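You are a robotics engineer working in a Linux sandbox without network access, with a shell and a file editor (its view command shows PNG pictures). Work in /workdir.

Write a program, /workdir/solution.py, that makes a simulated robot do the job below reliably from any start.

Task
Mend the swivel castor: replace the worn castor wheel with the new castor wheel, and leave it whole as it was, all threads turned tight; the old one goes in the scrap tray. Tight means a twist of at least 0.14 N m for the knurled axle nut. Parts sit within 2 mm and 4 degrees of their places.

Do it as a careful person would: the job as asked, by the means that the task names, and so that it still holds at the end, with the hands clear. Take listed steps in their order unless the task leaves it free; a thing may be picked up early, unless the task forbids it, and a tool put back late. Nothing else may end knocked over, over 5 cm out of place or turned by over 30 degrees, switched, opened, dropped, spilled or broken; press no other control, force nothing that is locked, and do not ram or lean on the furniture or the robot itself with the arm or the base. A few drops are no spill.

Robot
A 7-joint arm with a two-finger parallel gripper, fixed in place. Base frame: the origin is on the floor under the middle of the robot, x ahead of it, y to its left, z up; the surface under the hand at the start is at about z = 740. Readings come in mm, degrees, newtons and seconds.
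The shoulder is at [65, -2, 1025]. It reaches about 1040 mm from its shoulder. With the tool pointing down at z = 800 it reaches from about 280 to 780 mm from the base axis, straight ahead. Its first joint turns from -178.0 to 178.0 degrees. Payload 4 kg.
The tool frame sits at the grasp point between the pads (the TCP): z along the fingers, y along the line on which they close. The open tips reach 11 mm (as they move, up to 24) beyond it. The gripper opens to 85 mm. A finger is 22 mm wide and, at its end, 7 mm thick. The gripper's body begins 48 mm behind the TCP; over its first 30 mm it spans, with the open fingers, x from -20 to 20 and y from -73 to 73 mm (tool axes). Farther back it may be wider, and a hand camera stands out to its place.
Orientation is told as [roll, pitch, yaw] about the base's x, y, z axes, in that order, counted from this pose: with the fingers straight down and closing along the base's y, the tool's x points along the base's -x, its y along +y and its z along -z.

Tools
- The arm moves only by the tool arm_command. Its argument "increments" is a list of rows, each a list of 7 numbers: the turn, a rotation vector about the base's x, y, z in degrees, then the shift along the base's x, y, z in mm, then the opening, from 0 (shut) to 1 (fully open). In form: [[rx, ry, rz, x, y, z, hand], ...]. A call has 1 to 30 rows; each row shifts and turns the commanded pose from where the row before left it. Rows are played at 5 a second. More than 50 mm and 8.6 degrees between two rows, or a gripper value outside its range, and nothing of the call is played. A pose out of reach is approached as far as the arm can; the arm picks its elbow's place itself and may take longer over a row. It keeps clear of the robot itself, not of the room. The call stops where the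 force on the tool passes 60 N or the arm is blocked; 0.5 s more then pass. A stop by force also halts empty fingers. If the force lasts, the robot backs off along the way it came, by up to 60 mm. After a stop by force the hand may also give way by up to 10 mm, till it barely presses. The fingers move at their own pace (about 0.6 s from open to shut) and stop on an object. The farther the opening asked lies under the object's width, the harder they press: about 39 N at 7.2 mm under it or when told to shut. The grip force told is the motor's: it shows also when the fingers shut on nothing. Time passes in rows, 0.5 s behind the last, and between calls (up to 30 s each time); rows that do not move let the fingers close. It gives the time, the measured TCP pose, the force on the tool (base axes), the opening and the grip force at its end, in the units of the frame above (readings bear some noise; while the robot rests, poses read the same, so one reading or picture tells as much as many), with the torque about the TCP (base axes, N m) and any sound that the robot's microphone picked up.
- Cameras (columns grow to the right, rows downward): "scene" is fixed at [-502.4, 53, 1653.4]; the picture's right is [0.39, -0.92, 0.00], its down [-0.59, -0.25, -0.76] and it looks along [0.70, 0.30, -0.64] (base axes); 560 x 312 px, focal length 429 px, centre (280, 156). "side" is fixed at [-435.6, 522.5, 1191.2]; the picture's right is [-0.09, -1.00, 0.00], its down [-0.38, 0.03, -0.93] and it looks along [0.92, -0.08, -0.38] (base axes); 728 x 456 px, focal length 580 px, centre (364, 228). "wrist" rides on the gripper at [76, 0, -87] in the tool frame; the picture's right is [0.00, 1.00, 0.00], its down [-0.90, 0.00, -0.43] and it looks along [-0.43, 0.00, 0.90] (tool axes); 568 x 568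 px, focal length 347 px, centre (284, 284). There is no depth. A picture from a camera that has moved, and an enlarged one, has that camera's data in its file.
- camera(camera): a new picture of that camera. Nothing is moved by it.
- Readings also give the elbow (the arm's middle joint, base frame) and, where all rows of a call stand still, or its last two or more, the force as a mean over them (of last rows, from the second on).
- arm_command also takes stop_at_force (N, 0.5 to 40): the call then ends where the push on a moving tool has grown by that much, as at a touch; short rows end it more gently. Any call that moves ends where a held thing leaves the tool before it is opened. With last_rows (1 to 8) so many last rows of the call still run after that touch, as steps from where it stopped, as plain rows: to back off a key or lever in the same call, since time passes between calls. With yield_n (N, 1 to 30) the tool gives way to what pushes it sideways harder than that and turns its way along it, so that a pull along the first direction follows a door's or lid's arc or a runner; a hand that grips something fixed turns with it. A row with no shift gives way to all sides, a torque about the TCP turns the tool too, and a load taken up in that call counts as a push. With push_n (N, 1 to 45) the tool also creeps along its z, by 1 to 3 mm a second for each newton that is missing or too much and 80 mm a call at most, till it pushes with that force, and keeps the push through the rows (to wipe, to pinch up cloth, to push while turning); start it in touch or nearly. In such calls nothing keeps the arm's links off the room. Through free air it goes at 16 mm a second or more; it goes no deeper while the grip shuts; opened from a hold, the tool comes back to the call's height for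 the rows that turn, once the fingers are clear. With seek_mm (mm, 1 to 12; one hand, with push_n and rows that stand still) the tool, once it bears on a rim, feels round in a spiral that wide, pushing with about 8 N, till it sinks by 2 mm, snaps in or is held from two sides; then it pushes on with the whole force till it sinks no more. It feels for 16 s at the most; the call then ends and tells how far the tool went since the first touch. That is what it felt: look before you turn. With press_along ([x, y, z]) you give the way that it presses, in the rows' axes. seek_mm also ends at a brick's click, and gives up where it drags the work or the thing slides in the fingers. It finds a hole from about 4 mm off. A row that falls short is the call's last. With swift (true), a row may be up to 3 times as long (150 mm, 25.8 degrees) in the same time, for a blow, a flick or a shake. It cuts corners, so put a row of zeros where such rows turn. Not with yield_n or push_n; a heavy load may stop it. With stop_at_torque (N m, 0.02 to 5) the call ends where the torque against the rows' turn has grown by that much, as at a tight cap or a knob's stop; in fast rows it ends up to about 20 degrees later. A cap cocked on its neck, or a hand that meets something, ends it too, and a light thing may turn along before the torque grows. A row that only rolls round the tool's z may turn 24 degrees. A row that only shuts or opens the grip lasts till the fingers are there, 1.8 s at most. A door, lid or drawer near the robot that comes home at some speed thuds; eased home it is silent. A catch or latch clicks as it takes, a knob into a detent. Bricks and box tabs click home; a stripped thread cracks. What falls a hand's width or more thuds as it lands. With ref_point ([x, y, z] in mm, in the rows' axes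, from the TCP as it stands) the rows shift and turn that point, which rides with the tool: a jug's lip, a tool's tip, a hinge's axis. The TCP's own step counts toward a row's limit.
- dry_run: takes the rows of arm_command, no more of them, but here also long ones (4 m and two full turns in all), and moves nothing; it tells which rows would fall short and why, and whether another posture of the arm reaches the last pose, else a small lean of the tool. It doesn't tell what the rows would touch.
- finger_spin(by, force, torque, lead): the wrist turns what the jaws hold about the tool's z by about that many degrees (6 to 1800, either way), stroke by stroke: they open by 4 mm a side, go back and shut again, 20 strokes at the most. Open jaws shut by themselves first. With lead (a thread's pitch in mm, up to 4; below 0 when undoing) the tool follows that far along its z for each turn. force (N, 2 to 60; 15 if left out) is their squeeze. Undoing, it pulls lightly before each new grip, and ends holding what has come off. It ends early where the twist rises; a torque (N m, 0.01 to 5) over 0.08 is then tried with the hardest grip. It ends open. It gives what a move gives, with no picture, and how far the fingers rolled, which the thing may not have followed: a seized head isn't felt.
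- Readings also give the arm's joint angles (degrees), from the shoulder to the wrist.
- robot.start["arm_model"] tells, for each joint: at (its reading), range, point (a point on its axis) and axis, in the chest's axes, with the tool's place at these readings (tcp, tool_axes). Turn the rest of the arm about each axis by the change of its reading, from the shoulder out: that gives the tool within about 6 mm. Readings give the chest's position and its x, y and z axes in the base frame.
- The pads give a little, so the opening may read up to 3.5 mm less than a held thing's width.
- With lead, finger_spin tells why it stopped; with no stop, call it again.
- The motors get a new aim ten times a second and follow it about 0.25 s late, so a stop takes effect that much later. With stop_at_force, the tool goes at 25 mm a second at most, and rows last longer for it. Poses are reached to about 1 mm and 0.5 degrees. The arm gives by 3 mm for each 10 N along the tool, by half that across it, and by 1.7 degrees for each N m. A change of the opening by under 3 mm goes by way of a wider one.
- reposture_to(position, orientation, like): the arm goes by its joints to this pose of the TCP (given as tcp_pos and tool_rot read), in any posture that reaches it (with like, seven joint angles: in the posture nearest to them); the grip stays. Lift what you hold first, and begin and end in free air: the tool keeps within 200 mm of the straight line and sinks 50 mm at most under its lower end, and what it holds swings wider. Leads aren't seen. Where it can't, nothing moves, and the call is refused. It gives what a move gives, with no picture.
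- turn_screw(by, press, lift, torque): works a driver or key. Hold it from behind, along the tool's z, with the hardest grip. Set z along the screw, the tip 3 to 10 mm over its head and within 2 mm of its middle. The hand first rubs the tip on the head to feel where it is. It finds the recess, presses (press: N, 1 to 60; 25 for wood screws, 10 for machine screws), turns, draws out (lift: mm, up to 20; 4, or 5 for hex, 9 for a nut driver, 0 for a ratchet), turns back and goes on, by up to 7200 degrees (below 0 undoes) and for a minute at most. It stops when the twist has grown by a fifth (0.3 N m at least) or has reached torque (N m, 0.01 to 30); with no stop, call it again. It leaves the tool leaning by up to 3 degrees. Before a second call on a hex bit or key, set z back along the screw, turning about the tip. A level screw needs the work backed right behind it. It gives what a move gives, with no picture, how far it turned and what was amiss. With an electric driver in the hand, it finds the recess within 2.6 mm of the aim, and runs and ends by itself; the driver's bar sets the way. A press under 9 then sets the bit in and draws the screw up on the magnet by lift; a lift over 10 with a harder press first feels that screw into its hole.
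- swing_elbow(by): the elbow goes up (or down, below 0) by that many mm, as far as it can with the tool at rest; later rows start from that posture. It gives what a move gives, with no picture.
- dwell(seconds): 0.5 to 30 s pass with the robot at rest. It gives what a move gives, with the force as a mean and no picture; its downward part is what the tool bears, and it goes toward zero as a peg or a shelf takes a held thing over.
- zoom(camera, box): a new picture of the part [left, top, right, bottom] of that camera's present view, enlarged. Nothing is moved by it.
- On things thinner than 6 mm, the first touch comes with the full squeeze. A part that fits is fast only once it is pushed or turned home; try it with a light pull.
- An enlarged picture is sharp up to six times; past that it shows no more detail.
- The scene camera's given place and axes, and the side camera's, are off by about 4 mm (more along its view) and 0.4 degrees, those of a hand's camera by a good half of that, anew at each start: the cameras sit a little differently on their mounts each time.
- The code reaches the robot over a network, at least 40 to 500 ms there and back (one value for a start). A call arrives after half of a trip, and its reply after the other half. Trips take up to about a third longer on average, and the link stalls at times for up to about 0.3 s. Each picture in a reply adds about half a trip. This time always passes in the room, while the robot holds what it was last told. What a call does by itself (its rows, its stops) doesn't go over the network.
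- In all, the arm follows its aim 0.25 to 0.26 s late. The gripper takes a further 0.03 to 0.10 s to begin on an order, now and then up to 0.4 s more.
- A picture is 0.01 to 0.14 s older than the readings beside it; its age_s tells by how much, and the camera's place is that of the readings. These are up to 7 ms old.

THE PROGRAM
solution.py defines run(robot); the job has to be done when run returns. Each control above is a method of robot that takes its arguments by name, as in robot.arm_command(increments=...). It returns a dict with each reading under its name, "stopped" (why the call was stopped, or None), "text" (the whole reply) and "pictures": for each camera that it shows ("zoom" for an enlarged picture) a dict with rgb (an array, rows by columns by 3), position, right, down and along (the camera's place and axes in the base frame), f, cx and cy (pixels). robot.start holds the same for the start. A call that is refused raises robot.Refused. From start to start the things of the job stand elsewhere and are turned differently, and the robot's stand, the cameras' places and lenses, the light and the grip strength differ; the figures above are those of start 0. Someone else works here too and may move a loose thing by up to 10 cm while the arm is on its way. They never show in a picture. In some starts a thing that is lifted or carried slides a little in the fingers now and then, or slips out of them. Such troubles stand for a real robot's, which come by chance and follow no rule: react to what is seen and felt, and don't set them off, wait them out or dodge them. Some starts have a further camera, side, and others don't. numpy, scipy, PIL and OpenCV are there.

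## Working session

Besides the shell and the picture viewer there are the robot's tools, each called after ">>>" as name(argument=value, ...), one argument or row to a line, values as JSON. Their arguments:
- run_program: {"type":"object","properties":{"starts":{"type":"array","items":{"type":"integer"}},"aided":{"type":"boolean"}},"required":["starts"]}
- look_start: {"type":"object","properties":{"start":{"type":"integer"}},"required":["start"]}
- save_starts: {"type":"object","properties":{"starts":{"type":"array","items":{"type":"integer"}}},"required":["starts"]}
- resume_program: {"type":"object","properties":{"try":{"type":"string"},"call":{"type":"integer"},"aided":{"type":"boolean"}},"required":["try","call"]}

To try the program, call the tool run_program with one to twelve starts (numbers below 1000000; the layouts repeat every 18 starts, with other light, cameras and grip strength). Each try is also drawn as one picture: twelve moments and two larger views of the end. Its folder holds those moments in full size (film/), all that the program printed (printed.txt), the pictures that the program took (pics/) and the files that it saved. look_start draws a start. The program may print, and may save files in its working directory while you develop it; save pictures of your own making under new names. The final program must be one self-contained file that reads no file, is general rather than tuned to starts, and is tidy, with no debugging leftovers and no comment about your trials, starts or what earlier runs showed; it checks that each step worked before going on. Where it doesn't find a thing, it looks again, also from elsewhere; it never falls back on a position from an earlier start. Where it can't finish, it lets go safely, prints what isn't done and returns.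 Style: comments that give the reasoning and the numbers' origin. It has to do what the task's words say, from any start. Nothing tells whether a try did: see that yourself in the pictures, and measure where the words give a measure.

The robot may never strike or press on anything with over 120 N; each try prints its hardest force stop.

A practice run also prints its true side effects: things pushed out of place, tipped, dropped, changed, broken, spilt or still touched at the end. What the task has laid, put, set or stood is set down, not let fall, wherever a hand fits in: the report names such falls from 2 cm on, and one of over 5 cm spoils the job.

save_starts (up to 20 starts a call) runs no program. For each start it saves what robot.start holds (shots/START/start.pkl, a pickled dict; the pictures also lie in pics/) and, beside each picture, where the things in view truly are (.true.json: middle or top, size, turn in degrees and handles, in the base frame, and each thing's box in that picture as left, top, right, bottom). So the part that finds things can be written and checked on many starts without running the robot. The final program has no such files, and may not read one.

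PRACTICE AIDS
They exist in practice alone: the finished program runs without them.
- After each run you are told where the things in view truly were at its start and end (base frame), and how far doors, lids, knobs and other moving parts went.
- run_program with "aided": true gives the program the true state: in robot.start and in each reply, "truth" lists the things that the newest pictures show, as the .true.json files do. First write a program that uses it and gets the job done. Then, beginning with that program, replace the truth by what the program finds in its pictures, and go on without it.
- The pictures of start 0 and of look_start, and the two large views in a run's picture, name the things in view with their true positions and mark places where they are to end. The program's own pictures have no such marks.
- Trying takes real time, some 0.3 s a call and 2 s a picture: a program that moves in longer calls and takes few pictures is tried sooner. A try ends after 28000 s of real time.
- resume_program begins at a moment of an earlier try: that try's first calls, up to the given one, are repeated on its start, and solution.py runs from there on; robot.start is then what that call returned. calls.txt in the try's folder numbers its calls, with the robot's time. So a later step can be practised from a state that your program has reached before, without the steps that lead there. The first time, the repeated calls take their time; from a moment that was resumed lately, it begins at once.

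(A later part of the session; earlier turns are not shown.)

```bash
cd /workdir && cat src/50_arm.py; cat dev.py; cat L.sh
```

```text
# ---------------------------------------------------------------------------- arm and cameras

# Fitted to where rows fall short: the wrist, 308 mm behind the TCP, gets 735 mm from the shoulder.
SHOULDER, WRIST_BACK, WRIST_REACH = np.array([60.0, 0.0, 1025.0]), 308.0, 735.0
TOOL_DOWN = np.diag([-1.0, 1.0, -1.0])
FULL_OPENING = 85.0


def azimuth(point):
    return math.degrees(math.atan2(point[1] - SHOULDER[1], point[0] - SHOULDER[0]))


def pointing_down(point, last_joint):
    """The upright tool pose over that point in which the last joint has about that angle."""
    return rotation(UP * (azimuth(point) - 180 + last_joint)) @ TOOL_DOWN


def within_reach(tcp, spare):
    """The nearest place at that height that the upright tool reaches with some mm to spare."""
    limit = math.sqrt((WRIST_REACH - spare) ** 2 - (tcp[2] + WRIST_BACK - SHOULDER[2]) ** 2)
    return at_height(SHOULDER + (tcp - SHOULDER) * min(1, limit / apart(tcp, SHOULDER)), tcp[2])


class Arm:
    """Moves to absolute poses. Rows are steps from the commanded pose, which is never told and
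    differs from the measured one by up to 3 mm, so it is estimated with a small Kalman filter."""

    def __init__(self, robot):
        self.robot = robot
        self.held = None
        self.read(robot.start)
        self.reset_aim()
        self.hand = min(self.opening / FULL_OPENING, 1.0)

    def read(self, reply):
        self.reply = reply
        self.tcp = np.array(reply["tcp_pos"], float)
        self.tool = Rotation.from_euler("xyz", reply["tool_rot"], degrees=True).as_matrix() @ TOOL_DOWN
        self.opening = reply["gripper_width"]
        self.last_joint = reply["joint angles"][6]

    def reset_aim(self):
        self.aim, self.aim_tool, self.variance = self.tcp, self.tool, 25.0

    def check_hold(self):
        """The pads give by up to 3.5 mm; jaws that are further shut have lost the part."""
        if self.held and self.opening < self.held.width - 4:
            part, self.held = self.held, None
            raise Setback(f"the {part.name} has left the fingers")

    def rows(self, start, end, speed):
        """The rows for a straight move between two poses, each a TCP and a tool orientation."""
        shift = end[0] - start[0]
        turn = Rotation.from_matrix(end[1] @ start[1].T).as_rotvec(degrees=True)
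        if abs(turn[2]) > 30 and abs(self.last_joint + turn[2] - azimuth(end[0]) + azimuth(start[0])) > 180:
            turn *= 1 - 360 / length(turn)          # the short way would pass the last joint's stop
        count = max(1, math.ceil(5 * length(shift) / speed), math.ceil(length(turn) / 8))
        return [[float(v) for v in (*turn / count, *shift / count, self.hand)]] * count

    def move(self, tcp, tool=None, speed=200, force=None, over=None):
        """Goes to the pose: straight, or up to the height `over`, across and down. With `force` it
        goes slowly, ends at a touch and tells if there was one."""
        tool = self.aim_tool if tool is None else tool
        path = [(self.aim, self.aim_tool), (tcp, tool)]
        if over is not None and apart(self.aim, tcp) > 20:
            # Each corner comes twice, for a row of rest that keeps the arm from cutting it.
            corners = [(within_reach(at_height(p, max(p[2], over)), 5), r) for p, r in path]
            path[1:1] = [corners[0], corners[0], corners[1], corners[1]]
        speed, guard = (min(speed, 25), {"stop_at_force": force}) if force else (speed, {})
        rows = [row for leg in zip(path, path[1:]) for row in self.rows(*leg, speed)]
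        for done in range(0, len(rows), 30):
            self.read(self.robot.arm_command(increments=rows[done:done + 30], **guard))
            stop = self.reply["stopped"]
            if stop or "out of reach" in self.reply["text"]:
                self.reset_aim()
                if "left the tool" in self.reply["text"]:
                    self.rest()
                self.check_hold()
                if stop and force:
                    return True
                raise Setback(f"the arm stopped short: {stop or 'out of reach'}")
        self.aim, self.aim_tool = tcp, tool
        if length(self.reply["contact_force"]) < 6:         # a loaded arm is bent off its aim
            # Slow moves end about 0.35 mm from their aim, quick ones about 1.2 mm.
            gain = self.variance / (self.variance + (0.12 if force else 1.5))
            self.variance = self.variance * (1 - gain) + 0.02
            self.aim = tcp + gain * (self.tcp - tcp)
            off = Rotation.from_matrix(self.tool @ tool.T).as_rotvec(degrees=True)
            self.aim_tool = rotation(gain * off) @ tool
        self.check_hold()
        return False

    def settle(self, tcp, tool=None):
        """Feels its way to a nearby pose, to within the 1 mm that the parts' chamfers take up."""
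        for _ in range(4):
            if self.move(tcp, tool, force=6):
                raise Setback("the hand met something")
            if length(self.tcp - tcp) < 0.8 and self.variance < 0.1:
                return

    def rise(self, z):
        if self.aim[2] < z - 3:
            self.move(within_reach(at_height(self.aim, z), 5))

    def jaws(self, opening):
        self.hand = opening / FULL_OPENING
        self.read(self.robot.arm_command(increments=[[0.0] * 6 + [self.hand]] * 3))
        if self.reply["stopped"]:
            self.reset_aim()

    def rest(self):
        """Waits till the arm has stopped creeping, so that the readings hold for a picture."""
        for _ in range(4):
            before = self.tcp
            self.read(self.robot.dwell(seconds=0.5))
            if length(self.tcp - before) < 0.25:
                return

    def spin(self, by, **how):
        """Turns the nut; tells why that ended, if it ended early."""
        self.read(self.robot.finger_spin(by=by, **how))
        self.reset_aim()
        self.hand = min(self.opening / FULL_OPENING, 1.0)
        return self.reply["stopped"] or ""

    def twist(self, by):
        """Turns the hand clockwise, as seen from above, and tells the torque that opposes it."""
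        rows = [[0, 0, -by, 0, 0, 0, self.hand]] + [[0, 0, 0, 0, 0, 0, self.hand]] * 2
        self.read(self.robot.arm_command(increments=rows))
        self.aim_tool = rotation(-by * UP) @ self.aim_tool
        return self.reply["torque"][2]


class Eyes:
    def __init__(self, robot, arm):
        self.robot, self.arm = robot, arm
        self.mount = np.zeros(7)
        self.frames = robot.start["pictures"]
        self.cast = np.zeros(2)

    def view(self, camera, picture):
        if camera != "wrist":
            return View(picture)
        view = WristView(picture, self.arm.tcp, self.arm.tool, self.arm.opening, self.mount)
        view.cast = self.cast
        return view

    def picture(self, camera="wrist"):
        self.arm.rest()
        return self.view(camera, self.robot.camera(camera=camera)["pictures"][camera])

    def close_up(self, point, half, camera="wrist"):
        """An enlarged picture that spans `half` mm to each side of the point."""
        self.arm.rest()
        frame = self.view(camera, self.frames[camera])
        size = np.array(frame.clear.shape[::-1])
        span = size * np.clip(2 * half * frame.scale(point) / size.min(), 1 / 6, 1)     # sharp up to 6 times
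        corner = np.clip(frame.project(point) - span / 2, 0, size - span)
        box = [int(round(v)) for v in (*corner, *(corner + span))]
        return self.view(camera, self.robot.zoom(camera=camera, box=box)["pictures"]["zoom"])

    def calibrate(self, views, top, felt=False):
        """Finds the wrist camera's mount and the cap's place such that all views agree, and returns
        that place. Pictures alone can't tell the camera's height from the cap's; a felt one can."""
        def errors(x):
            rows = [x[:3] / 2.5, x[3:6] / 0.25,         # the stated errors of the mount
                    [x[6] / 0.5, (x[9] - top[2]) / (0.05 if felt else 30)]]
            for view, pixel, scale in zip(views, pixels, scales):
                view.remount(x[:7])
                # A fit and the arm's reading are good to about 0.15 mm sideways and 0.2 % in size.
                rows += [(view.project(x[7:]) - pixel) / scale / 0.15, [(view.scale(x[7:]) / scale - 1) / 0.002]]
            return np.concatenate(rows)

        x = np.r_[self.mount, top]
        for shift in (12, 2):
            # The cap marks the axle; the wheel has play on it, but being larger it tells the size.
            castors = [fit(view, CASTOR_EDGES, Pose(x[7:], UP), shift, shift) for view in views]
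            scales = [view.scale(castor.top) for view, castor in zip(views, castors)]
            pixels = [view.project(fit(view, CAP.edges, castor, 1).top) for view, castor in zip(views, castors)]
            x = least_squares(errors, x, loss="soft_l1", f_scale=2.0).x
        if np.percentile(np.abs(errors(x)), 80) > 3:
            raise Setback("the views of the cap don't agree")
        self.mount = x[:7]
        return x[7:]




# ======== DEV ONLY
import json as _json, time as _time, traceback as _tb, pickle as _pk
np.set_printoptions(precision=2, suppress=True, linewidth=200)
_LOG=[]; _T={}; _META=[]
def _log(*a): _LOG.append(' '.join(str(x) for x in a))
_SKIP=("joints allow a turn about the tool's z of",'clock','tcp_pos','tool_rot','contact_force','torque','gripper_width','finger_force','joint angles','elbow','chest position','chest axes','mean force')
_N={'hub cap':'hub cap','axle nut':'knurled axle nut','thread guard':'thread guard','bearing':'wheel bearing','worn wheel':'worn castor wheel','new wheel':'new castor wheel'}
class _Proxy:
    def __init__(s,r): s.r=r; s.start=r.start; s.Refused=r.Refused; s.n=0; s.ff=0; s.last=r.start
    def __getattr__(s,name):
        def call(**k):
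            import sys
            f=sys._getframe(1); who=[]
            while f and f.f_code.co_name not in('succeeds','run'): who.append(f.f_code.co_name); f=f.f_back
            r=getattr(s.r,name)(**k); s.n+=1
            for t in r.get('truth') or []: _T[t['name']]=t
            who='<'.join(w for w in who if w[0]!='<')
            if 'tcp_pos' in r:
                s.last=r; s.ff=max(s.ff,r['finger_force'])
                if name=='finger_spin' and s.n<130: _log('      keys',list(r))
                extra=[l[:150] for l in r['text'].split('\n') if l.split(':')[0] not in _SKIP]
                _log(s.n,who,r['clock'],r['tcp_pos'],r['tool_rot'],'F',r.get('mean force',r['contact_force']),'Tz',r['torque'][2],'w',r['gripper_width'],r['finger_force'],'j7',r['joint angles'][6],extra or '')
            elif r.get('pictures'):
                for cam,c in r['pictures'].items():
                    _META.append(dict({a:(v.tolist() if hasattr(v,'tolist') else v) for a,v in c.items() if a!='rgb'},n=s.n,who=who,cam=k.get('camera'),tcp=s.last['tcp_pos'],rot=s.last['tool_rot'],w=s.last['gripper_width'],truth=r.get('truth'),text=r['text'][:200]))
                _log(s.n,who,name,k)
            else: _log(s.n,who,name,r['text'][:300])
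            return r
        return call
_sight=sight
def sight(view,part,guess,*a,**k):
    p=_sight(view,part,guess,*a,**k); t=_T.get(_N[part.name],{}); q=_FIT[0]
    _log('      sight',part.name,a,'OK' if p else 'no','sup %.2f'%q.support,q.top,'tilt %.1f'%q.tilt,'| truth',t.get('centre'),t.get('foot_top_z'),t.get('tilt'))
    return p
_fit=fit; _FIT=[None]
def fit(view,edges,*a,**k):
    p=_FIT[0]=_fit(view,edges,*a,**k)
    if edges is CASTOR_EDGES: _log('      castor %.2f'%p.support,p.top)
    return p
_ft=find_tray
def find_tray(*a):
    p=_ft(*a); _log('      tray',p,_T.get('castor scrap',{}).get('top')); return p
_cal=Eyes.calibrate
def _c(s,*a,**k):
    p=_cal(s,*a,**k); _log('      cal',p,s.mount,_T.get('hub cap',{}).get('centre')); return p
Eyes.calibrate=_c
_J=[]; _ji=Job.__init__
def _i(s,r): _J.append(s); _ji(s,r)
Job.__init__=_i
_print=print
def print(*a): _log('PRINT',*a); _print(*a)
_run=run
def run(robot):
    p=_Proxy(robot)
    try: _run(p)
    except Exception: print(_tb.format_exc()[-700:])
    finally:
        open('log.txt','w').write('\n'.join(_LOG)+'\n'); j=_J[0]
        _json.dump(dict(pics=_META,mount=j.eyes.mount.tolist(),cast=j.eyes.cast.tolist(),top=j.top.tolist()),open('meta2.json','w'))
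        if j.room is not None: cv2.imwrite('map.png',np.dstack([np.clip(j.room*3,0,255),np.clip(j.elbow_room*2,0,255),(j.room>0)*120]).astype(np.uint8))
        _print('calls',p.n,'clock',p.last['clock'],'grip',p.ff)
#!/bin/bash
# L.sh run : compact log
grep -v -E "^[0-9]* (rest|close_up)" runs/$1/log.txt | sed 's/the force on the tool changed.*/FORCE/; s/<put_on//; s/<take_off//; s/<travel<visit//; s/| truth/|/' | cut -c1-${2:-200}
```

```bash
cd /workdir && sed -n 1,260p src/60_job.py
```

```text
# ---------------------------------------------------------------------------- the job

PITCH = 1.25            # M8
THREAD_TURNS = 6.3      # from the thread's start to the nut's seat
TIGHT = 0.14            # the task's figure
SURELY_TIGHT = 0.2      # TIGHT and three times the noise of a torque reading
HOVER = 50.0            # TCP above a part's top for a look: the part then shows clear of the fingers
LOW = 38.0              # a part this high over the table clears the tray's rim and all loose parts
TRIES = 5


def stand_off(part):
    """How far the TCP is above the top of a part that it grips."""
    return tip_reach(part.width) - part.bite


def ring(pose, radius, depth=0.0):
    """Points on a circle round the pose's axis."""
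    turns = np.radians(np.arange(0, 360, 10))
    return (pose.top - depth * pose.axis
            + radius * np.c_[np.cos(turns), np.sin(turns)] @ np.linalg.svd(pose.axis[None])[2][1:])


def sight(view, part, guess, shift, rise=0.0, lean=0.0, least=0.6):
    """The part's pose near the guess, or None if it isn't there. The right part bears out 0.7 or
    more of its edges and a wrong one up to 0.55; colour settles the doubtful cases. The cap's
    plain outline fits any hub, so it always needs its colour."""
    pose = fit(view, part.edges, guess, shift, rise, lean)
    tints, seen = view.tints(ring(pose, part.face))
    coloured = seen.any() and tint_error(np.median(tints[seen], 0), part.tint) < 1.5 * TINT_SLACK
    unmistakable = pose.support > 0.75 and part is not CAP
    near = length(pose.top - guess.top) < 1.5 * (shift + rise)
    facing = angle(pose.axis, unit(view.place - pose.top)) < 70       # edge-on circles fit any line
    return pose if near and facing and (unmistakable or coloured and pose.support > least) else None


def sight_castor(view, top):
    """The whole castor, cap and all, within the 35 mm by which a fixed camera may misplace it."""
    pose = fit(view, CASTOR_EDGES, Pose(top, UP), 35, 35)
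    return pose if pose.support > 0.5 and sight(view, CAP, pose, 2, least=0.3) else None


class Job:
    def __init__(self, robot):
        self.arm = Arm(robot)
        self.eyes = Eyes(robot, self.arm)
        self.table = STATED_TABLE
        self.top = at_height(self.arm.tcp, self.table + CASTOR_HEIGHT)      # of the cap on its axle
        self.upright = self.arm.tool    # the tool's working pose
        self.where = {}                 # the last known pose of each part that isn't held or lost
        self.tray = None
        self.spots = self.room = self.elbow_room = None     # the plan of the bare table
        self.blocked = []               # spots on it where something was felt after all

    # ---- getting to know the place

    def find_castor(self):
        """A red patch counts only if an enlarged picture shows a whole castor of the right size
        round it, as printed pictures of castors have red caps too. Between looks the hand draws
        back and turns: that frees the fixed cameras' view and shows the wrist camera another side."""
        arm, eyes = self.arm, self.eyes
        area = np.array([300.0, 0.0, self.top[2] - CAP.height / 3])
        for last_joint in math.copysign(1, arm.last_joint) * np.array([90, 20, -50, -120, 0]):
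            for camera in eyes.frames:
                for spot in blobs(eyes.picture(camera), CAP, area, 750)[:3]:
                    pose = sight_castor(eyes.close_up(spot, 90, camera), spot)
                    if pose:
                        return pose.top
            arm.rise(self.table + 340)
            inward = unit(at_height(SHOULDER - arm.aim, 0)) * np.clip(apart(arm.aim, SHOULDER) - 330, 0, 60)
            arm.move(arm.aim + inward, pointing_down(arm.aim, last_joint))
        raise Setback("no castor in sight")

    def feel_cap(self, start, force):
        """The height of the cap's top, felt with shut fingers from `start` mm above. The aim lies
        1 mm deeper for each newton, since the arm gives by about 0.7."""
        tips = self.top + tip_reach(0) * UP
        self.arm.move(tips + start * UP, self.upright)
        self.arm.jaws(0)
        if not self.arm.move(tips - (start + force) * UP, speed=10, force=force):
            raise Setback("the cap can't be felt")
        return self.arm.tcp[2] - tip_reach(0)

    def survey(self):
        """Finds the axle, calibrates the wrist camera and maps the table."""
        arm, eyes = self.arm, self.eyes
        arm.jaws(FULL_OPENING)
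        top = self.find_castor()
        # At +-90 degrees the last joint is far from its stops and the camera is beside the hand,
        # not between it and whatever stands behind the work.
        turns = [pointing_down(top, math.copysign(a, a * arm.last_joint)) for a in (90, 0, -90)]
        self.upright = turns[0]
        lookout = self.table + 290          # three pictures from here cover 300 mm round the castor
        arm.rise(lookout)
        overviews, close_ups = [], []
        for tool in turns:
            arm.move(within_reach(at_height(top, lookout), 25), tool)
            overviews.append(eyes.picture())
            close_ups.append(eyes.close_up(top, 85))
            pose = sight_castor(close_ups[-1], top)
            if not pose:
                raise Setback("the castor doesn't show from above")
            top = pose.top
        # The cap from three sides, far, near and from straight above: enough to tell the camera's
        # place on the hand from its tilt and from the cap's own place.
        for tool, back in zip(turns[::-1] + turns[:1], (0, 0, 0, WRIST_PLACE[0])):
            arm.move(top + HOVER * UP - back * tool[:, 0], tool)
            close_ups.append(eyes.close_up(top, 55))
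        self.top = eyes.calibrate(close_ups, top)
        self.top[2] = self.feel_cap(12, 3)
        arm.rise(self.top[2] + HOVER)
        self.top = eyes.calibrate(close_ups, self.top, felt=True)
        self.table = self.top[2] - CASTOR_HEIGHT
        self.where = {part: self.seat(part) for part in (CAP, NUT, GUARD, BEARING, WORN)}
        self.map_table(overviews)

    def map_table(self, views):
        """Finds the tray, the new wheel and the bare wood."""
        middle = at_height(self.top, self.table)
        self.eyes.cast = colour_cast(views, middle)
        self.spots, bare = plan(middle, 340), False
        for view in views:
            view.remount(self.eyes.mount)
            view.cast = self.eyes.cast
            # Wood seen from any side is bare; from the others it may be hidden or in glare.
            tints, seen = view.tints(self.spots)
            bare = bare | (seen & (tint_error(tints, WOOD) < TINT_SLACK / 2))
        bare = cv2.medianBlur(bare.astype(np.uint8), 5) > 0         # scratches aren't things
        self.tray = find_tray(views, middle + TRAY_RIM * UP, 480)
        if self.tray is None:
            self.tray = find_tray([self.eyes.picture("scene")], middle + TRAY_RIM * UP, 600)
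        if self.tray is None:
            raise Setback("no scrap tray in sight")
        self.where[NEW] = self.search(NEW, middle)
        # The castor's plate, the tray and the wheel are low. Anything else may be tall, or the edge.
        low = [(middle, 150), (self.tray, 120), (self.where[NEW].top, 65)]
        known = np.any([self.distances(centre) < radius for centre, radius in low], axis=0)
        self.room, self.elbow_room = clearance(bare), clearance(bare | known)

    def distances(self, point):
        return np.linalg.norm((self.spots - point)[..., :2], axis=-1)

    def free_spot(self, part):
        """A bare spot near the castor, with room for the open fingers (45 mm to each side) and, if
        possible, with the hand and its camera (105 mm) clear of anything that may be tall."""
        need = max(part.radius + 15, 48)
        fits = (self.room > need) & (self.distances(self.top) > NEW.radius + need + 15)
        fits &= (self.distances(SHOULDER) > 300) & (self.distances(SHOULDER) < WRIST_REACH - 50)
        things = [(pose.top, other.radius) for other, pose in self.where.items()]
        for centre, radius in things + [(spot, 40) for spot in self.blocked]:
            fits &= self.distances(centre) > max(need + radius, 48 + part.radius)
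        if not fits.any():
            raise Setback(f"no free spot for the {part.name}")
        cost = self.distances(self.top) + 3 * np.maximum(105 - self.elbow_room, 0)
        return self.spots[fits][cost[fits].argmin()]

    # ---- finding a part

    def seat(self, part):
        return Pose(self.top - part.seat * UP, UP)

    def on_axle(self, pose):
        return apart(pose.top, self.top) < 3

    def resting(self, part, pose, view):
        """A single picture tells distance worst, so a part that is found about level and about
        at the height of the table, the tray's floor or its seat is taken to stand right on that."""
        if not pose or pose.tilt > 3:
            return pose
        heights = self.table + part.height, self.table + TRAY_FLOOR + part.height, self.seat(part).top[2]
        step = min((z - pose.top[2] for z in heights), key=abs)
        ray = view.place - pose.top
        return Pose(pose.top + (ray * step / ray[2] if abs(step) < 2 else 0), UP, pose.support)

    def look(self, part, guess, shift):
        """The part, if it is still near the guess. The axle hides some edges of what is on it."""
        view = self.eyes.close_up(guess.top, part.radius + 16)
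        shift, least = (1, 0.35) if self.on_axle(guess) else (shift, 0.6)
        poses = [sight(view, part, guess, shift, 3, 8 if guess.tilt else 0, least)]
        if not guess.tilt:
            poses.append(sight(view, part, guess, shift, least=max(least, 0.85 * poses[0].support if poses[0] else 0)))
        return self.resting(part, poses[-1] or poses[0], view)

    def visit(self, part, guess):
        """Looks at the part from just above."""
        self.arm.hand = part.opening / FULL_OPENING
        self.arm.move(guess.top + HOVER * guess.axis, tipping(UP, guess.axis) @ self.upright, over=self.top[2] + 45)
        return self.look(part, guess, 10)

    def sightings(self, part, near):
        """What looks like the part from where the hand is, the best first."""
        poses = []
        for spot in blobs(self.eyes.picture(), part, near, 300):
            view = self.eyes.close_up(spot, 1.5 * part.radius + 20)
            # What doesn't stand flat on the table lies on something, up to the castor's height.
            nearer, shift = Pose(spot + 35 * unit(view.place - spot), UP), 8 + part.radius / 3
            pose = sight(view, part, Pose(spot, UP), shift, 5) or sight(view, part, nearer, shift, 45, 35)
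            twins = [known for other, known in self.where.items() if other is not part and other.edges == part.edges]
            if pose and all(apart(pose.top, twin.top) > 30 for twin in twins):
                poses.append(self.resting(part, pose, view))
        return sorted(poses, key=lambda pose: -pose.support)

    def search(self, part, near):
        """Looks for the part from above the point and from places round it. A find must show at
        the same place from a second viewpoint, which rules out round things on the floor."""
        self.arm.rise(self.table + 200)
        self.arm.hand = 1.0
        near = at_height(near, self.table + part.height)
        for x, y in ((0, 0), (120, 0), (-120, 0), (0, 90), (0, -90)):
            lookout = at_height(near + self.upright @ [x, y, 0], self.table + 290)
            self.arm.move(within_reach(lookout, 25), self.upright)
            for pose in self.sightings(part, near):
                above = at_height(pose.top + 25 * self.upright[:, 0], self.table + 220)
                self.arm.move(within_reach(above, 25))
                pose = self.look(part, pose, 5)
                if pose:
                    return pose
        raise Setback(f"the {part.name} is nowhere to be seen")

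    def locate(self, part):
        """Ends above the part, and tells its pose."""
        known = self.where.get(part)
        pose = known and self.visit(part, known)
        if not pose:
            self.where[part] = self.search(part, known.top if known else self.arm.tcp)
            pose = self.visit(part, self.where[part])
        if not pose:
            raise Setback(f"the {part.name} is no longer where it was seen")
        self.where[part] = pose
        return pose

    # ---- handling a part

    def pick(self, part, pose):
        arm, mounted = self.arm, self.on_axle(pose)
        # A last look with the tips just above it: someone may have moved it meanwhile.
        if arm.move(pose.top + (tip_reach(part.width) + 6) * pose.axis, force=5):
            raise Setback("the hand met something")
        again = self.look(part, pose, 4)
        if not again or apart(again.top, pose.top) > 2:
            raise Setback(f"the {part.name} has moved")
        pose = Pose(at_height(self.top, again.top[2]), UP) if mounted else again
        grasp = pose.top + stand_off(part) * pose.axis
        arm.settle(grasp, tipping(UP, pose.axis) @ self.upright)
        if mounted and part is NUT:
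            self.unscrew()
        arm.jaws(0)
        if abs(arm.opening - part.width) > 3.5:
            width = arm.opening
            arm.jaws(max(part.opening, min(width + 10, FULL_OPENING)))
            raise Setback(f"the jaws shut to {width:.0f} mm, which is not the {part.name}")
        arm.held = part
        del self.where[part]
        if mounted:
            stuck = arm.move(at_height(grasp, self.carry_height(part)), self.upright, force=25)
        else:
            stuck = arm.move(grasp + 10 * UP, force=25)
        if stuck:
            arm.move(grasp, force=5)
            self.release(part, pose)
```

```bash
cd /workdir && sed -n 261,600p src/60_job.py
```

```text
            raise Setback(f"the {part.name} doesn't come free")

    def carry_height(self, part):
        """TCP height at which the held part clears the axle even if it hangs askew by 10 degrees."""
        return self.top[2] + 0.17 * part.radius + part.height + stand_off(part)

    def carry(self, part, foot):
        """Takes the held part, no higher than needed, to where its underside is at that point."""
        tcp = within_reach(foot + (part.height + stand_off(part)) * UP, 15)
        self.arm.move(tcp, self.upright, speed=150, over=self.carry_height(part))

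    def gauge(self, part):
        """Sees how the held part sits in the fingers and turns it level if it has slid.
        Returns the step from its top to the TCP, or None if it can't be made out."""
        arm = self.arm
        for _ in range(3):
            guess = Pose(arm.tcp + stand_off(part) * arm.tool[:, 2], -arm.tool[:, 2])
            view = self.eyes.close_up(guess.top, min(part.radius, 30) + 14)
            arm.check_hold()
            pose = sight(view, part, guess, 3, 4, 5, least=0.7) or sight(view, part, guess, 8, 10, 30)
            if not pose:
                return None
            if pose.tilt < 2.5:
                return arm.tcp - pose.top
            level = tipping(pose.axis, UP)
            arm.settle(pose.top + level @ (arm.tcp - pose.top), level @ arm.tool)
        return None

    def release(self, part, pose):
        self.arm.held = None
        self.arm.jaws(part.opening)
        self.where[part] = pose

    def set_down(self, part, spot):
        """Stands the held part on the spot; it lets go only on feeling the surface at its height."""
        self.carry(part, spot + LOW * UP)
        arm, offset = self.arm, self.gauge(part)
        if offset is None:
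            offset = stand_off(part) * UP
        # If the part has slid up past the finger tips, it is they that touch.
        offset[2] = max(offset[2], tip_reach(part.width) - part.height)
        goal = within_reach(spot + part.height * UP + offset, 15)
        touched = arm.move(goal + 4 * UP, force=4) or arm.move(goal - 8 * UP, speed=10, force=4)
        if not touched or abs(arm.tcp[2] - goal[2]) > 3:
            self.blocked.append(spot)
            raise Setback(f"the {part.name} came to rest {arm.tcp[2] - goal[2]:.0f} mm off its height")
        self.release(part, Pose(goal - offset, UP))

    def confirm(self, part):
        """Checks that the part is where it was left."""
        if not self.visit(part, self.where[part]):
            raise Setback(f"the {part.name} isn't where it was left")

    def back_off(self):
        """After a setback: stands a held part on the table and lifts the hand clear."""
        if self.arm.held:
            self.set_down(self.arm.held, self.free_spot(self.arm.held))
        self.arm.rise(self.top[2] + 70)

    def let_go(self):
        """The last resort: lowers a held part till it rests on anything, opens and lifts the hand."""
        if self.arm.held:
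            self.arm.move(at_height(self.arm.aim, self.table + 15), force=4)
            self.release(self.arm.held, None)
        self.arm.rise(self.top[2] + 130)

    # ---- the nut and the cap

    def unscrew(self):
        # A call of finger_spin makes two to three turns.
        for _ in range(6):
            if "come off" in self.arm.spin(-1800, force=30, lead=-PITCH, torque=0.5):
                return
        raise Setback("the nut doesn't come off")

    def screw_home(self):
        """Runs the held nut down till it is tight, then measures the twist that it holds."""
        arm = self.arm
        arm.held, self.where[NUT] = None, self.seat(NUT)
        rolled = 0
        for _ in range(5):
            stop = arm.spin(1800, force=30, lead=PITCH, torque=1.25 * TIGHT)
            rolled += arm.reply.get("fingers rolled", 0)
            if stop or rolled > 360 * (THREAD_TURNS + 1):      # a weak grip slips before it stops
                break
        # The rest is done by hand, in steps that add at most 0.25 N m. Weak fingers slip round
        # the nut and bite once in 30 degrees, so the steps may have to go that far.
        arm.jaws(0)
        twists = [0.0]
        while twists[-1] < SURELY_TIGHT and len(twists) < 100:
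            twists.append(arm.twist(0.4))
        arm.jaws(NUT.opening)
        arm.rise(self.top[2] + 40)
        twist = twists[-1] if twists[-1] >= SURELY_TIGHT else np.convolve(twists, np.ones(3) / 3).max()
        if twist < TIGHT:
            raise Setback(f"the nut holds only {twist:.2f} N m")
        print(f"The nut holds {twist:.2f} N m.")

    def press_cap(self):
        """The cap snaps on at 8 to 13 N; it must then stand as high as it did at first."""
        self.arm.rise(self.top[2] + 32)
        proud = self.feel_cap(8, 20) - self.top[2]
        self.arm.rise(self.top[2] + HOVER)
        if proud > 0.5:
            raise Setback(f"the cap stands {proud:.1f} mm too high")

    # ---- the steps

    def take_off(self, part):
        pose = self.locate(part)
        if pose.tilt or pose.top[2] > self.table + part.height + 2:     # else it stands on the table
            spot = self.free_spot(part)
            self.pick(part, pose)
            self.set_down(part, spot)
            self.confirm(part)

    def scrap(self, part):
        self.pick(part, self.locate(part))
        # The tray is looked at again past the held wheel, since it may have been moved.
        for _ in range(3):
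            self.carry(part, at_height(self.tray, self.table + TRAY_FLOOR + LOW))
            view = self.eyes.picture()
            held = Pose(self.arm.tcp, UP)
            view.hide(np.vstack([ring(held, part.radius + 3, depth) for depth in (12, 42)]))
            tray = find_tray([view], self.tray, 240)
            if tray is None:
                tray = find_tray([self.eyes.picture("scene")], self.tray, 240)
            if tray is None:
                raise Setback("the tray has gone")
            if apart(tray, self.tray) < 10:
                break
            self.tray = tray
        self.set_down(part, at_height(self.tray, self.table + TRAY_FLOOR))
        self.confirm(part)

    def put_on(self, part):
        arm, seat = self.arm, self.seat(part)
        self.pick(part, self.locate(part))
        # The nut stops on the thread's start, 8 mm over its seat, and the cap on its snap ring.
        stops_at = {NUT: 9.5, CAP: 5.0}.get(part, 1.5)
        for _ in range(3):
            self.carry(part, self.top + 0.17 * part.radius * UP)
            offset = self.gauge(part)
            if offset is None:
                raise Setback(f"the {part.name} can't be made out in the fingers")
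            # Tips that reach too far would land first, and the nut is spun about the tool's axis.
            skew = length(offset[:2]) > 1.2 or angle(-arm.tool[:, 2], UP) > 2
            if not -1.5 < offset[2] - stand_off(part) < 3.5 or part is NUT and skew:
                raise Setback(f"the {part.name} has slid in the fingers")
            goal = seat.top + offset
            arm.settle(at_height(goal, self.top[2] - AXLE_TIP + 4 + part.height + offset[2]))
            touched = arm.move(goal - 8 * UP, speed=5 if part is NUT else 15, force=4)
            proud = arm.tcp[2] - goal[2]
            if touched and proud < stops_at:
                break
            arm.move(at_height(arm.aim, self.carry_height(part)), force=25)
        else:
            raise Setback(f"the {part.name} stops {proud:.0f} mm over its seat")
        if part is NUT:
            self.screw_home()
        else:
            arm.move(goal - 18 * UP, speed=10, force=15 if part is CAP else 8)
            self.release(part, seat)
        if part is CAP:
            self.press_cap()
        self.confirm(part)


def run(robot):
    job = Job(robot)
    stack = (CAP, NUT, GUARD, BEARING)
    steps = [("find the castor, the new wheel and the tray", job.survey, ())]
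    steps += [(f"take off the {part.name}", job.take_off, (part,)) for part in stack]
    steps += [("put the worn wheel in the scrap tray", job.scrap, (WORN,))]
    steps += [(f"fit the {part.name}", job.put_on, (part,)) for part in (NEW, *reversed(stack))]

    def succeeds(name, step, parts=()):
        try:
            step(*parts)
        except (Setback, robot.Refused) as trouble:
            print(f"Trying to {name}: {trouble}.")
            return False
        return True

    def gets_done(step):
        for _ in range(TRIES):
            if succeeds(*step):
                return True
            if not any(succeeds("clear the hand", job.back_off) for _ in range(3)):
                break
        return False

    while steps and gets_done(steps[0]):
        del steps[0]
    succeeds("let go", job.let_go)
    if steps:
        print("Not done: " + "; ".join(name for name, _, _ in steps) + ".")
    else:
        print("The castor is mended and the worn wheel is in the scrap tray.")
```

>>> run_program(
  starts=[6,10,13,2,5,7,15,16,17],
  aided=true,
)

```text
start 6: the program ran to its end; ended at 789 s after 327 calls; force stops 0; side effects: none; picture: runs/017_start6/film.png
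truly, at the start (base frame, mm): new castor wheel middle [534.0, 93.0, 754.0], turned -94.0 degrees; thread guard middle [630.0, -50.0, 803.0], turned -90.0 degrees; hub cap middle [630.0, -50.0, 817.0], turned -90.0 degrees; worn castor wheel middle [630.0, -50.0, 783.0], turned -90.0 degrees; castor scrap top [600.0, -264.0, 744.0], turned -87.0 degrees; purple gift box middle [630.0, 305.0, 757.0], turned -90.0 degrees
truly, at the end (base frame, mm): new castor wheel middle [630.0, -50.0, 783.0], turned -93.0 degrees; thread guard middle [630.0, -50.0, 803.0], turned -90.0 degrees; hub cap middle [630.0, -50.0, 817.0], turned -90.0 degrees; worn castor wheel middle [601.0, -257.0, 758.0], turned -90.0 degrees; castor scrap top [600.0, -264.0, 744.0], turned -87.0 degrees; scrap tray middle [600.0, -264.0, 756.0], turned -87.0 degrees; castor leaflet middle [929.0, -49.0, 873.0], turned -87.0 degrees; purple gift box middle [630.0, 305.0, 757.0], turned -90.0 degrees
The nut holds 0.21 N m.
Trying to fit the hub cap: the hub cap has slid in the fingers.
The castor is mended and the worn wheel is in the scrap tray.
calls 327 clock 788.4 grip 23.8

start 10: the program ran to its end; ended at 1000 s after 387 calls; force stops 0; side effects: none; picture: runs/017_start10/film.png
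truly, at the start (base frame, mm): new castor wheel middle [226.0, 527.0, 754.0], turned 110.0 degrees; thread guard middle [410.0, 481.0, 803.0], turned -45.0 degrees; hub cap middle [410.0, 481.0, 817.0], turned -45.0 degrees; worn castor wheel middle [410.0, 481.0, 783.0], turned -45.0 degrees; castor scrap top [615.0, 363.0, 744.0], turned -54.0 degrees; scrap tray middle [615.0, 363.0, 756.0], turned -54.0 degrees
truly, at the end (base frame, mm): new castor wheel middle [410.0, 480.0, 783.0], turned 106.0 degrees; thread guard middle [409.0, 481.0, 803.0], turned -49.0 degrees; hub cap middle [410.0, 481.0, 817.0], turned -45.0 degrees; worn castor wheel middle [610.0, 366.0, 758.0], turned -45.0 degrees; castor scrap top [614.0, 362.0, 744.0], turned -54.0 degrees; scrap tray middle [614.0, 362.0, 756.0], turned -54.0 degrees; castor leaflet middle [684.0, 633.0, 873.0], turned -51.0 degrees; purple gift box middle [159.0, 732.0, 757.0], turned -45.0 degrees
Trying to fit the new wheel: the new wheel stops 27 mm over its seat.
The nut holds 0.23 N m.
The castor is mended and the worn wheel is in the scrap tray.
calls 387 clock 999.3 grip 39.3

start 13: the program ran to its end; ended at 800 s after 317 calls; force stops 0; side effects: none; picture: runs/017_start13/film.png
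truly, at the start (base frame, mm): new castor wheel middle [612.0, 202.0, 754.0], turned -72.0 degrees; thread guard middle [630.0, 50.0, 803.0], turned -90.0 degrees; hub cap middle [630.0, 50.0, 817.0], turned -90.0 degrees; worn castor wheel middle [630.0, 50.0, 783.0], turned -90.0 degrees; castor scrap top [728.0, -164.0, 744.0], turned -73.0 degrees
truly, at the end (base frame, mm): new castor wheel middle [629.0, 51.0, 783.0], turned -72.0 degrees; thread guard middle [631.0, 50.0, 803.0], turned -91.0 degrees; hub cap middle [630.0, 50.0, 817.0], turned -90.0 degrees; worn castor wheel middle [727.0, -161.0, 758.0], turned -90.0 degrees; castor scrap top [728.0, -164.0, 744.0], turned -73.0 degrees; scrap tray middle [728.0, -164.0, 756.0], turned -73.0 degrees; castor leaflet middle [943.0, 80.0, 873.0], turned -92.0 degrees; purple gift box middle [630.0, 405.0, 757.0], turned -90.0 degrees
The nut holds 0.21 N m.
The castor is mended and the worn wheel is in the scrap tray.
calls 317 clock 800.0 grip 25.5

start 2: the program ran to its end; ended at 1235 s after 178 calls; force stops 0; side effects: none; picture: runs/017_start2/film.png
truly, at the start (base frame, mm): new castor wheel middle [412.0, -46.0, 754.0], turned -79.0 degrees; thread guard middle [530.0, 0.0, 803.0], turned -90.0 degrees; hub cap middle [530.0, 0.0, 817.0], turned -90.0 degrees; worn castor wheel middle [530.0, 0.0, 783.0], turned -90.0 degrees; castor scrap top [570.0, -200.0, 744.0], turned -97.0 degrees
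truly, at the end (base frame, mm): new castor wheel middle [412.0, -46.0, 754.0], turned -79.0 degrees; thread guard middle [530.0, 0.0, 803.0], turned -90.0 degrees; knurled axle nut middle [530.0, 0.0, 822.0], turned -53.0 degrees; hub cap middle [502.0, 109.0, 749.0], turned -90.0 degrees; worn castor wheel middle [530.0, 0.0, 783.0], turned -90.0 degrees; castor scrap top [570.0, -200.0, 744.0], turned -97.0 degrees; scrap tray middle [570.0, -200.0, 756.0], turned -97.0 degrees; castor leaflet middle [814.0, -18.0, 873.0], turned -88.0 degrees; purple gift box middle [530.0, 355.0, 757.0], turned -90.0 degrees
Trying to take off the axle nut: the axle nut has left the fingers.
Trying to take off the axle nut: the nut doesn't come off.
Trying to take off the axle nut: the nut doesn't come off.
Trying to take off the axle nut: the nut doesn't come off.
Trying to take off the axle nut: the nut doesn't come off.
Not done: take off the axle nut; take off the thread guard; take off the bearing; put the worn wheel in the scrap tray; fit the new wheel; fit the bearing; fit the thread guard; fit the axle nut; fit the hub cap.
calls 178 clock 1234.8 grip 36.2

start 5: the program ran to its end; ended at 923 s after 377 calls; force stops 0; side effects: none; picture: runs/017_start5/film.png
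truly, at the start (base frame, mm): new castor wheel middle [501.0, 125.0, 754.0], turned -60.0 degrees; thread guard middle [580.0, 0.0, 803.0], turned -90.0 degrees; hub cap middle [580.0, 0.0, 817.0], turned -90.0 degrees; worn castor wheel middle [580.0, 0.0, 783.0], turned -90.0 degrees; castor scrap top [678.0, -230.0, 744.0], turned -104.0 degrees; scrap tray middle [678.0, -230.0, 756.0], turned -104.0 degrees
truly, at the end (base frame, mm): new castor wheel middle [580.0, 0.0, 783.0], turned -60.0 degrees; thread guard middle [580.0, 0.0, 803.0], turned -90.0 degrees; hub cap middle [580.0, 0.0, 817.0], turned -90.0 degrees; worn castor wheel middle [676.0, -224.0, 758.0], turned -95.0 degrees; castor scrap top [678.0, -230.0, 744.0], turned -104.0 degrees; castor leaflet middle [844.0, 126.0, 873.0], turned -93.0 degrees; scrap tray middle [678.0, -230.0, 756.0], turned -104.0 degrees; purple gift box middle [580.0, 355.0, 757.0], turned -90.0 degrees
The nut holds 0.22 N m.
Trying to fit the hub cap: the hub cap has slid in the fingers.
The castor is mended and the worn wheel is in the scrap tray.
calls 377 clock 922.8 grip 38.5

start 7: the program ran to its end; ended at 852 s after 328 calls; force stops 0; side effects: none; picture: runs/017_start7/film.png
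truly, at the start (base frame, mm): new castor wheel middle [438.0, -3.0, 754.0], turned 66.0 degrees; thread guard middle [580.0, 0.0, 803.0], turned -90.0 degrees; hub cap middle [580.0, 0.0, 817.0], turned -90.0 degrees; worn castor wheel middle [580.0, 0.0, 783.0], turned -90.0 degrees; castor scrap top [645.0, -256.0, 744.0], turned -91.0 degrees; purple gift box middle [580.0, 355.0, 757.0], turned -90.0 degrees
truly, at the end (base frame, mm): new castor wheel middle [579.0, 0.0, 783.0], turned 67.0 degrees; thread guard middle [581.0, 0.0, 803.0], turned -90.0 degrees; hub cap middle [580.0, 0.0, 817.0], turned -90.0 degrees; worn castor wheel middle [644.0, -248.0, 758.0], turned -90.0 degrees; castor scrap top [645.0, -256.0, 744.0], turned -91.0 degrees; castor leaflet middle [875.0, -51.0, 873.0], turned -87.0 degrees; scrap tray middle [645.0, -256.0, 756.0], turned -91.0 degrees; purple gift box middle [580.0, 355.0, 757.0], turned -90.0 degrees
The nut holds 0.20 N m.
The castor is mended and the worn wheel is in the scrap tray.
calls 328 clock 851.6 grip 44.7

start 15: the program ran to its end; ended at 885 s after 324 calls; force stops 0; side effects: none; picture: runs/017_start15/film.png
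truly, at the start (base frame, mm): new castor wheel middle [589.0, 210.0, 754.0], turned 6.0 degrees; thread guard middle [630.0, 50.0, 803.0], turned -90.0 degrees; hub cap middle [630.0, 50.0, 817.0], turned -90.0 degrees; worn castor wheel middle [630.0, 50.0, 783.0], turned -90.0 degrees; castor scrap top [692.0, -189.0, 744.0], turned -93.0 degrees; scrap tray middle [692.0, -189.0, 756.0], turned -93.0 degrees
truly, at the end (base frame, mm): new castor wheel middle [630.0, 50.0, 783.0], turned 6.0 degrees; thread guard middle [630.0, 49.0, 803.0], turned -90.0 degrees; hub cap middle [630.0, 50.0, 817.0], turned -91.0 degrees; worn castor wheel middle [692.0, -181.0, 758.0], turned -90.0 degrees; castor scrap top [692.0, -189.0, 744.0], turned -93.0 degrees; castor leaflet middle [877.0, 156.0, 873.0], turned -87.0 degrees; scrap tray middle [692.0, -189.0, 756.0], turned -93.0 degrees; purple gift box middle [630.0, 405.0, 757.0], turned -90.0 degrees
The nut holds 0.20 N m.
The castor is mended and the worn wheel is in the scrap tray.
calls 324 clock 884.9 grip 31.4

start 16: the program ran to its end; ended at 703 s after 304 calls; force stops 0; side effects: none; picture: runs/017_start16/film.png
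truly, at the start (base frame, mm): new castor wheel middle [551.0, 188.0, 754.0], turned 110.0 degrees; thread guard middle [580.0, 50.0, 803.0], turned -90.0 degrees; hub cap middle [580.0, 50.0, 817.0], turned -90.0 degrees; worn castor wheel middle [580.0, 50.0, 783.0], turned -90.0 degrees; castor scrap top [609.0, -152.0, 744.0], turned -111.0 degrees; purple gift box middle [580.0, 405.0, 757.0], turned -90.0 degrees
truly, at the end (base frame, mm): new castor wheel middle [581.0, 50.0, 783.0], turned 111.0 degrees; thread guard middle [581.0, 50.0, 803.0], turned -96.0 degrees; knurled axle nut middle [496.0, 32.0, 746.0], turned -91.0 degrees; hub cap middle [492.0, -22.0, 749.0], turned -90.0 degrees; worn castor wheel middle [610.0, -149.0, 758.0], turned -90.0 degrees; castor scrap top [609.0, -152.0, 744.0], turned -111.0 degrees; scrap tray middle [609.0, -152.0, 756.0], turned -111.0 degrees; castor leaflet middle [859.0, 155.0, 873.0], turned -84.0 degrees; purple gift box middle [580.0, 405.0, 757.0], turned -90.0 degrees
Trying to fit the axle nut: the hand met something.
Trying to fit the axle nut: the hand met something.
Trying to fit the axle nut: the hand met something.
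Trying to fit the axle nut: the hand met something.
Trying to fit the axle nut: the hand met something.
Not done: fit the axle nut; fit the hub cap.
calls 304 clock 702.7 grip 41.3

start 17: the program ran to its end; ended at 855 s after 361 calls; force stops 0; side effects: none; picture: runs/017_start17/film.png
truly, at the start (base frame, mm): new castor wheel middle [520.0, 66.0, 754.0], turned -115.0 degrees; thread guard middle [630.0, -50.0, 803.0], turned -90.0 degrees; hub cap middle [630.0, -50.0, 817.0], turned -90.0 degrees; worn castor wheel middle [630.0, -50.0, 783.0], turned -90.0 degrees; castor scrap top [610.0, -261.0, 744.0], turned -102.0 degrees; scrap tray middle [610.0, -261.0, 756.0], turned -102.0 degrees
truly, at the end (base frame, mm): new castor wheel middle [630.0, -49.0, 783.0], turned -115.0 degrees; thread guard middle [631.0, -49.0, 803.0], turned -90.0 degrees; hub cap middle [630.0, -50.0, 817.0], turned -90.0 degrees; worn castor wheel middle [613.0, -255.0, 758.0], turned -90.0 degrees; castor scrap top [610.0, -261.0, 744.0], turned -102.0 degrees; scrap tray middle [610.0, -261.0, 756.0], turned -102.0 degrees; castor leaflet middle [908.0, 4.0, 873.0], turned -89.0 degrees; purple gift box middle [630.0, 305.0, 757.0], turned -90.0 degrees
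The nut holds 0.21 N m.
The castor is mended and the worn wheel is in the scrap tray.
calls 361 clock 854.9 grip 40.6
```

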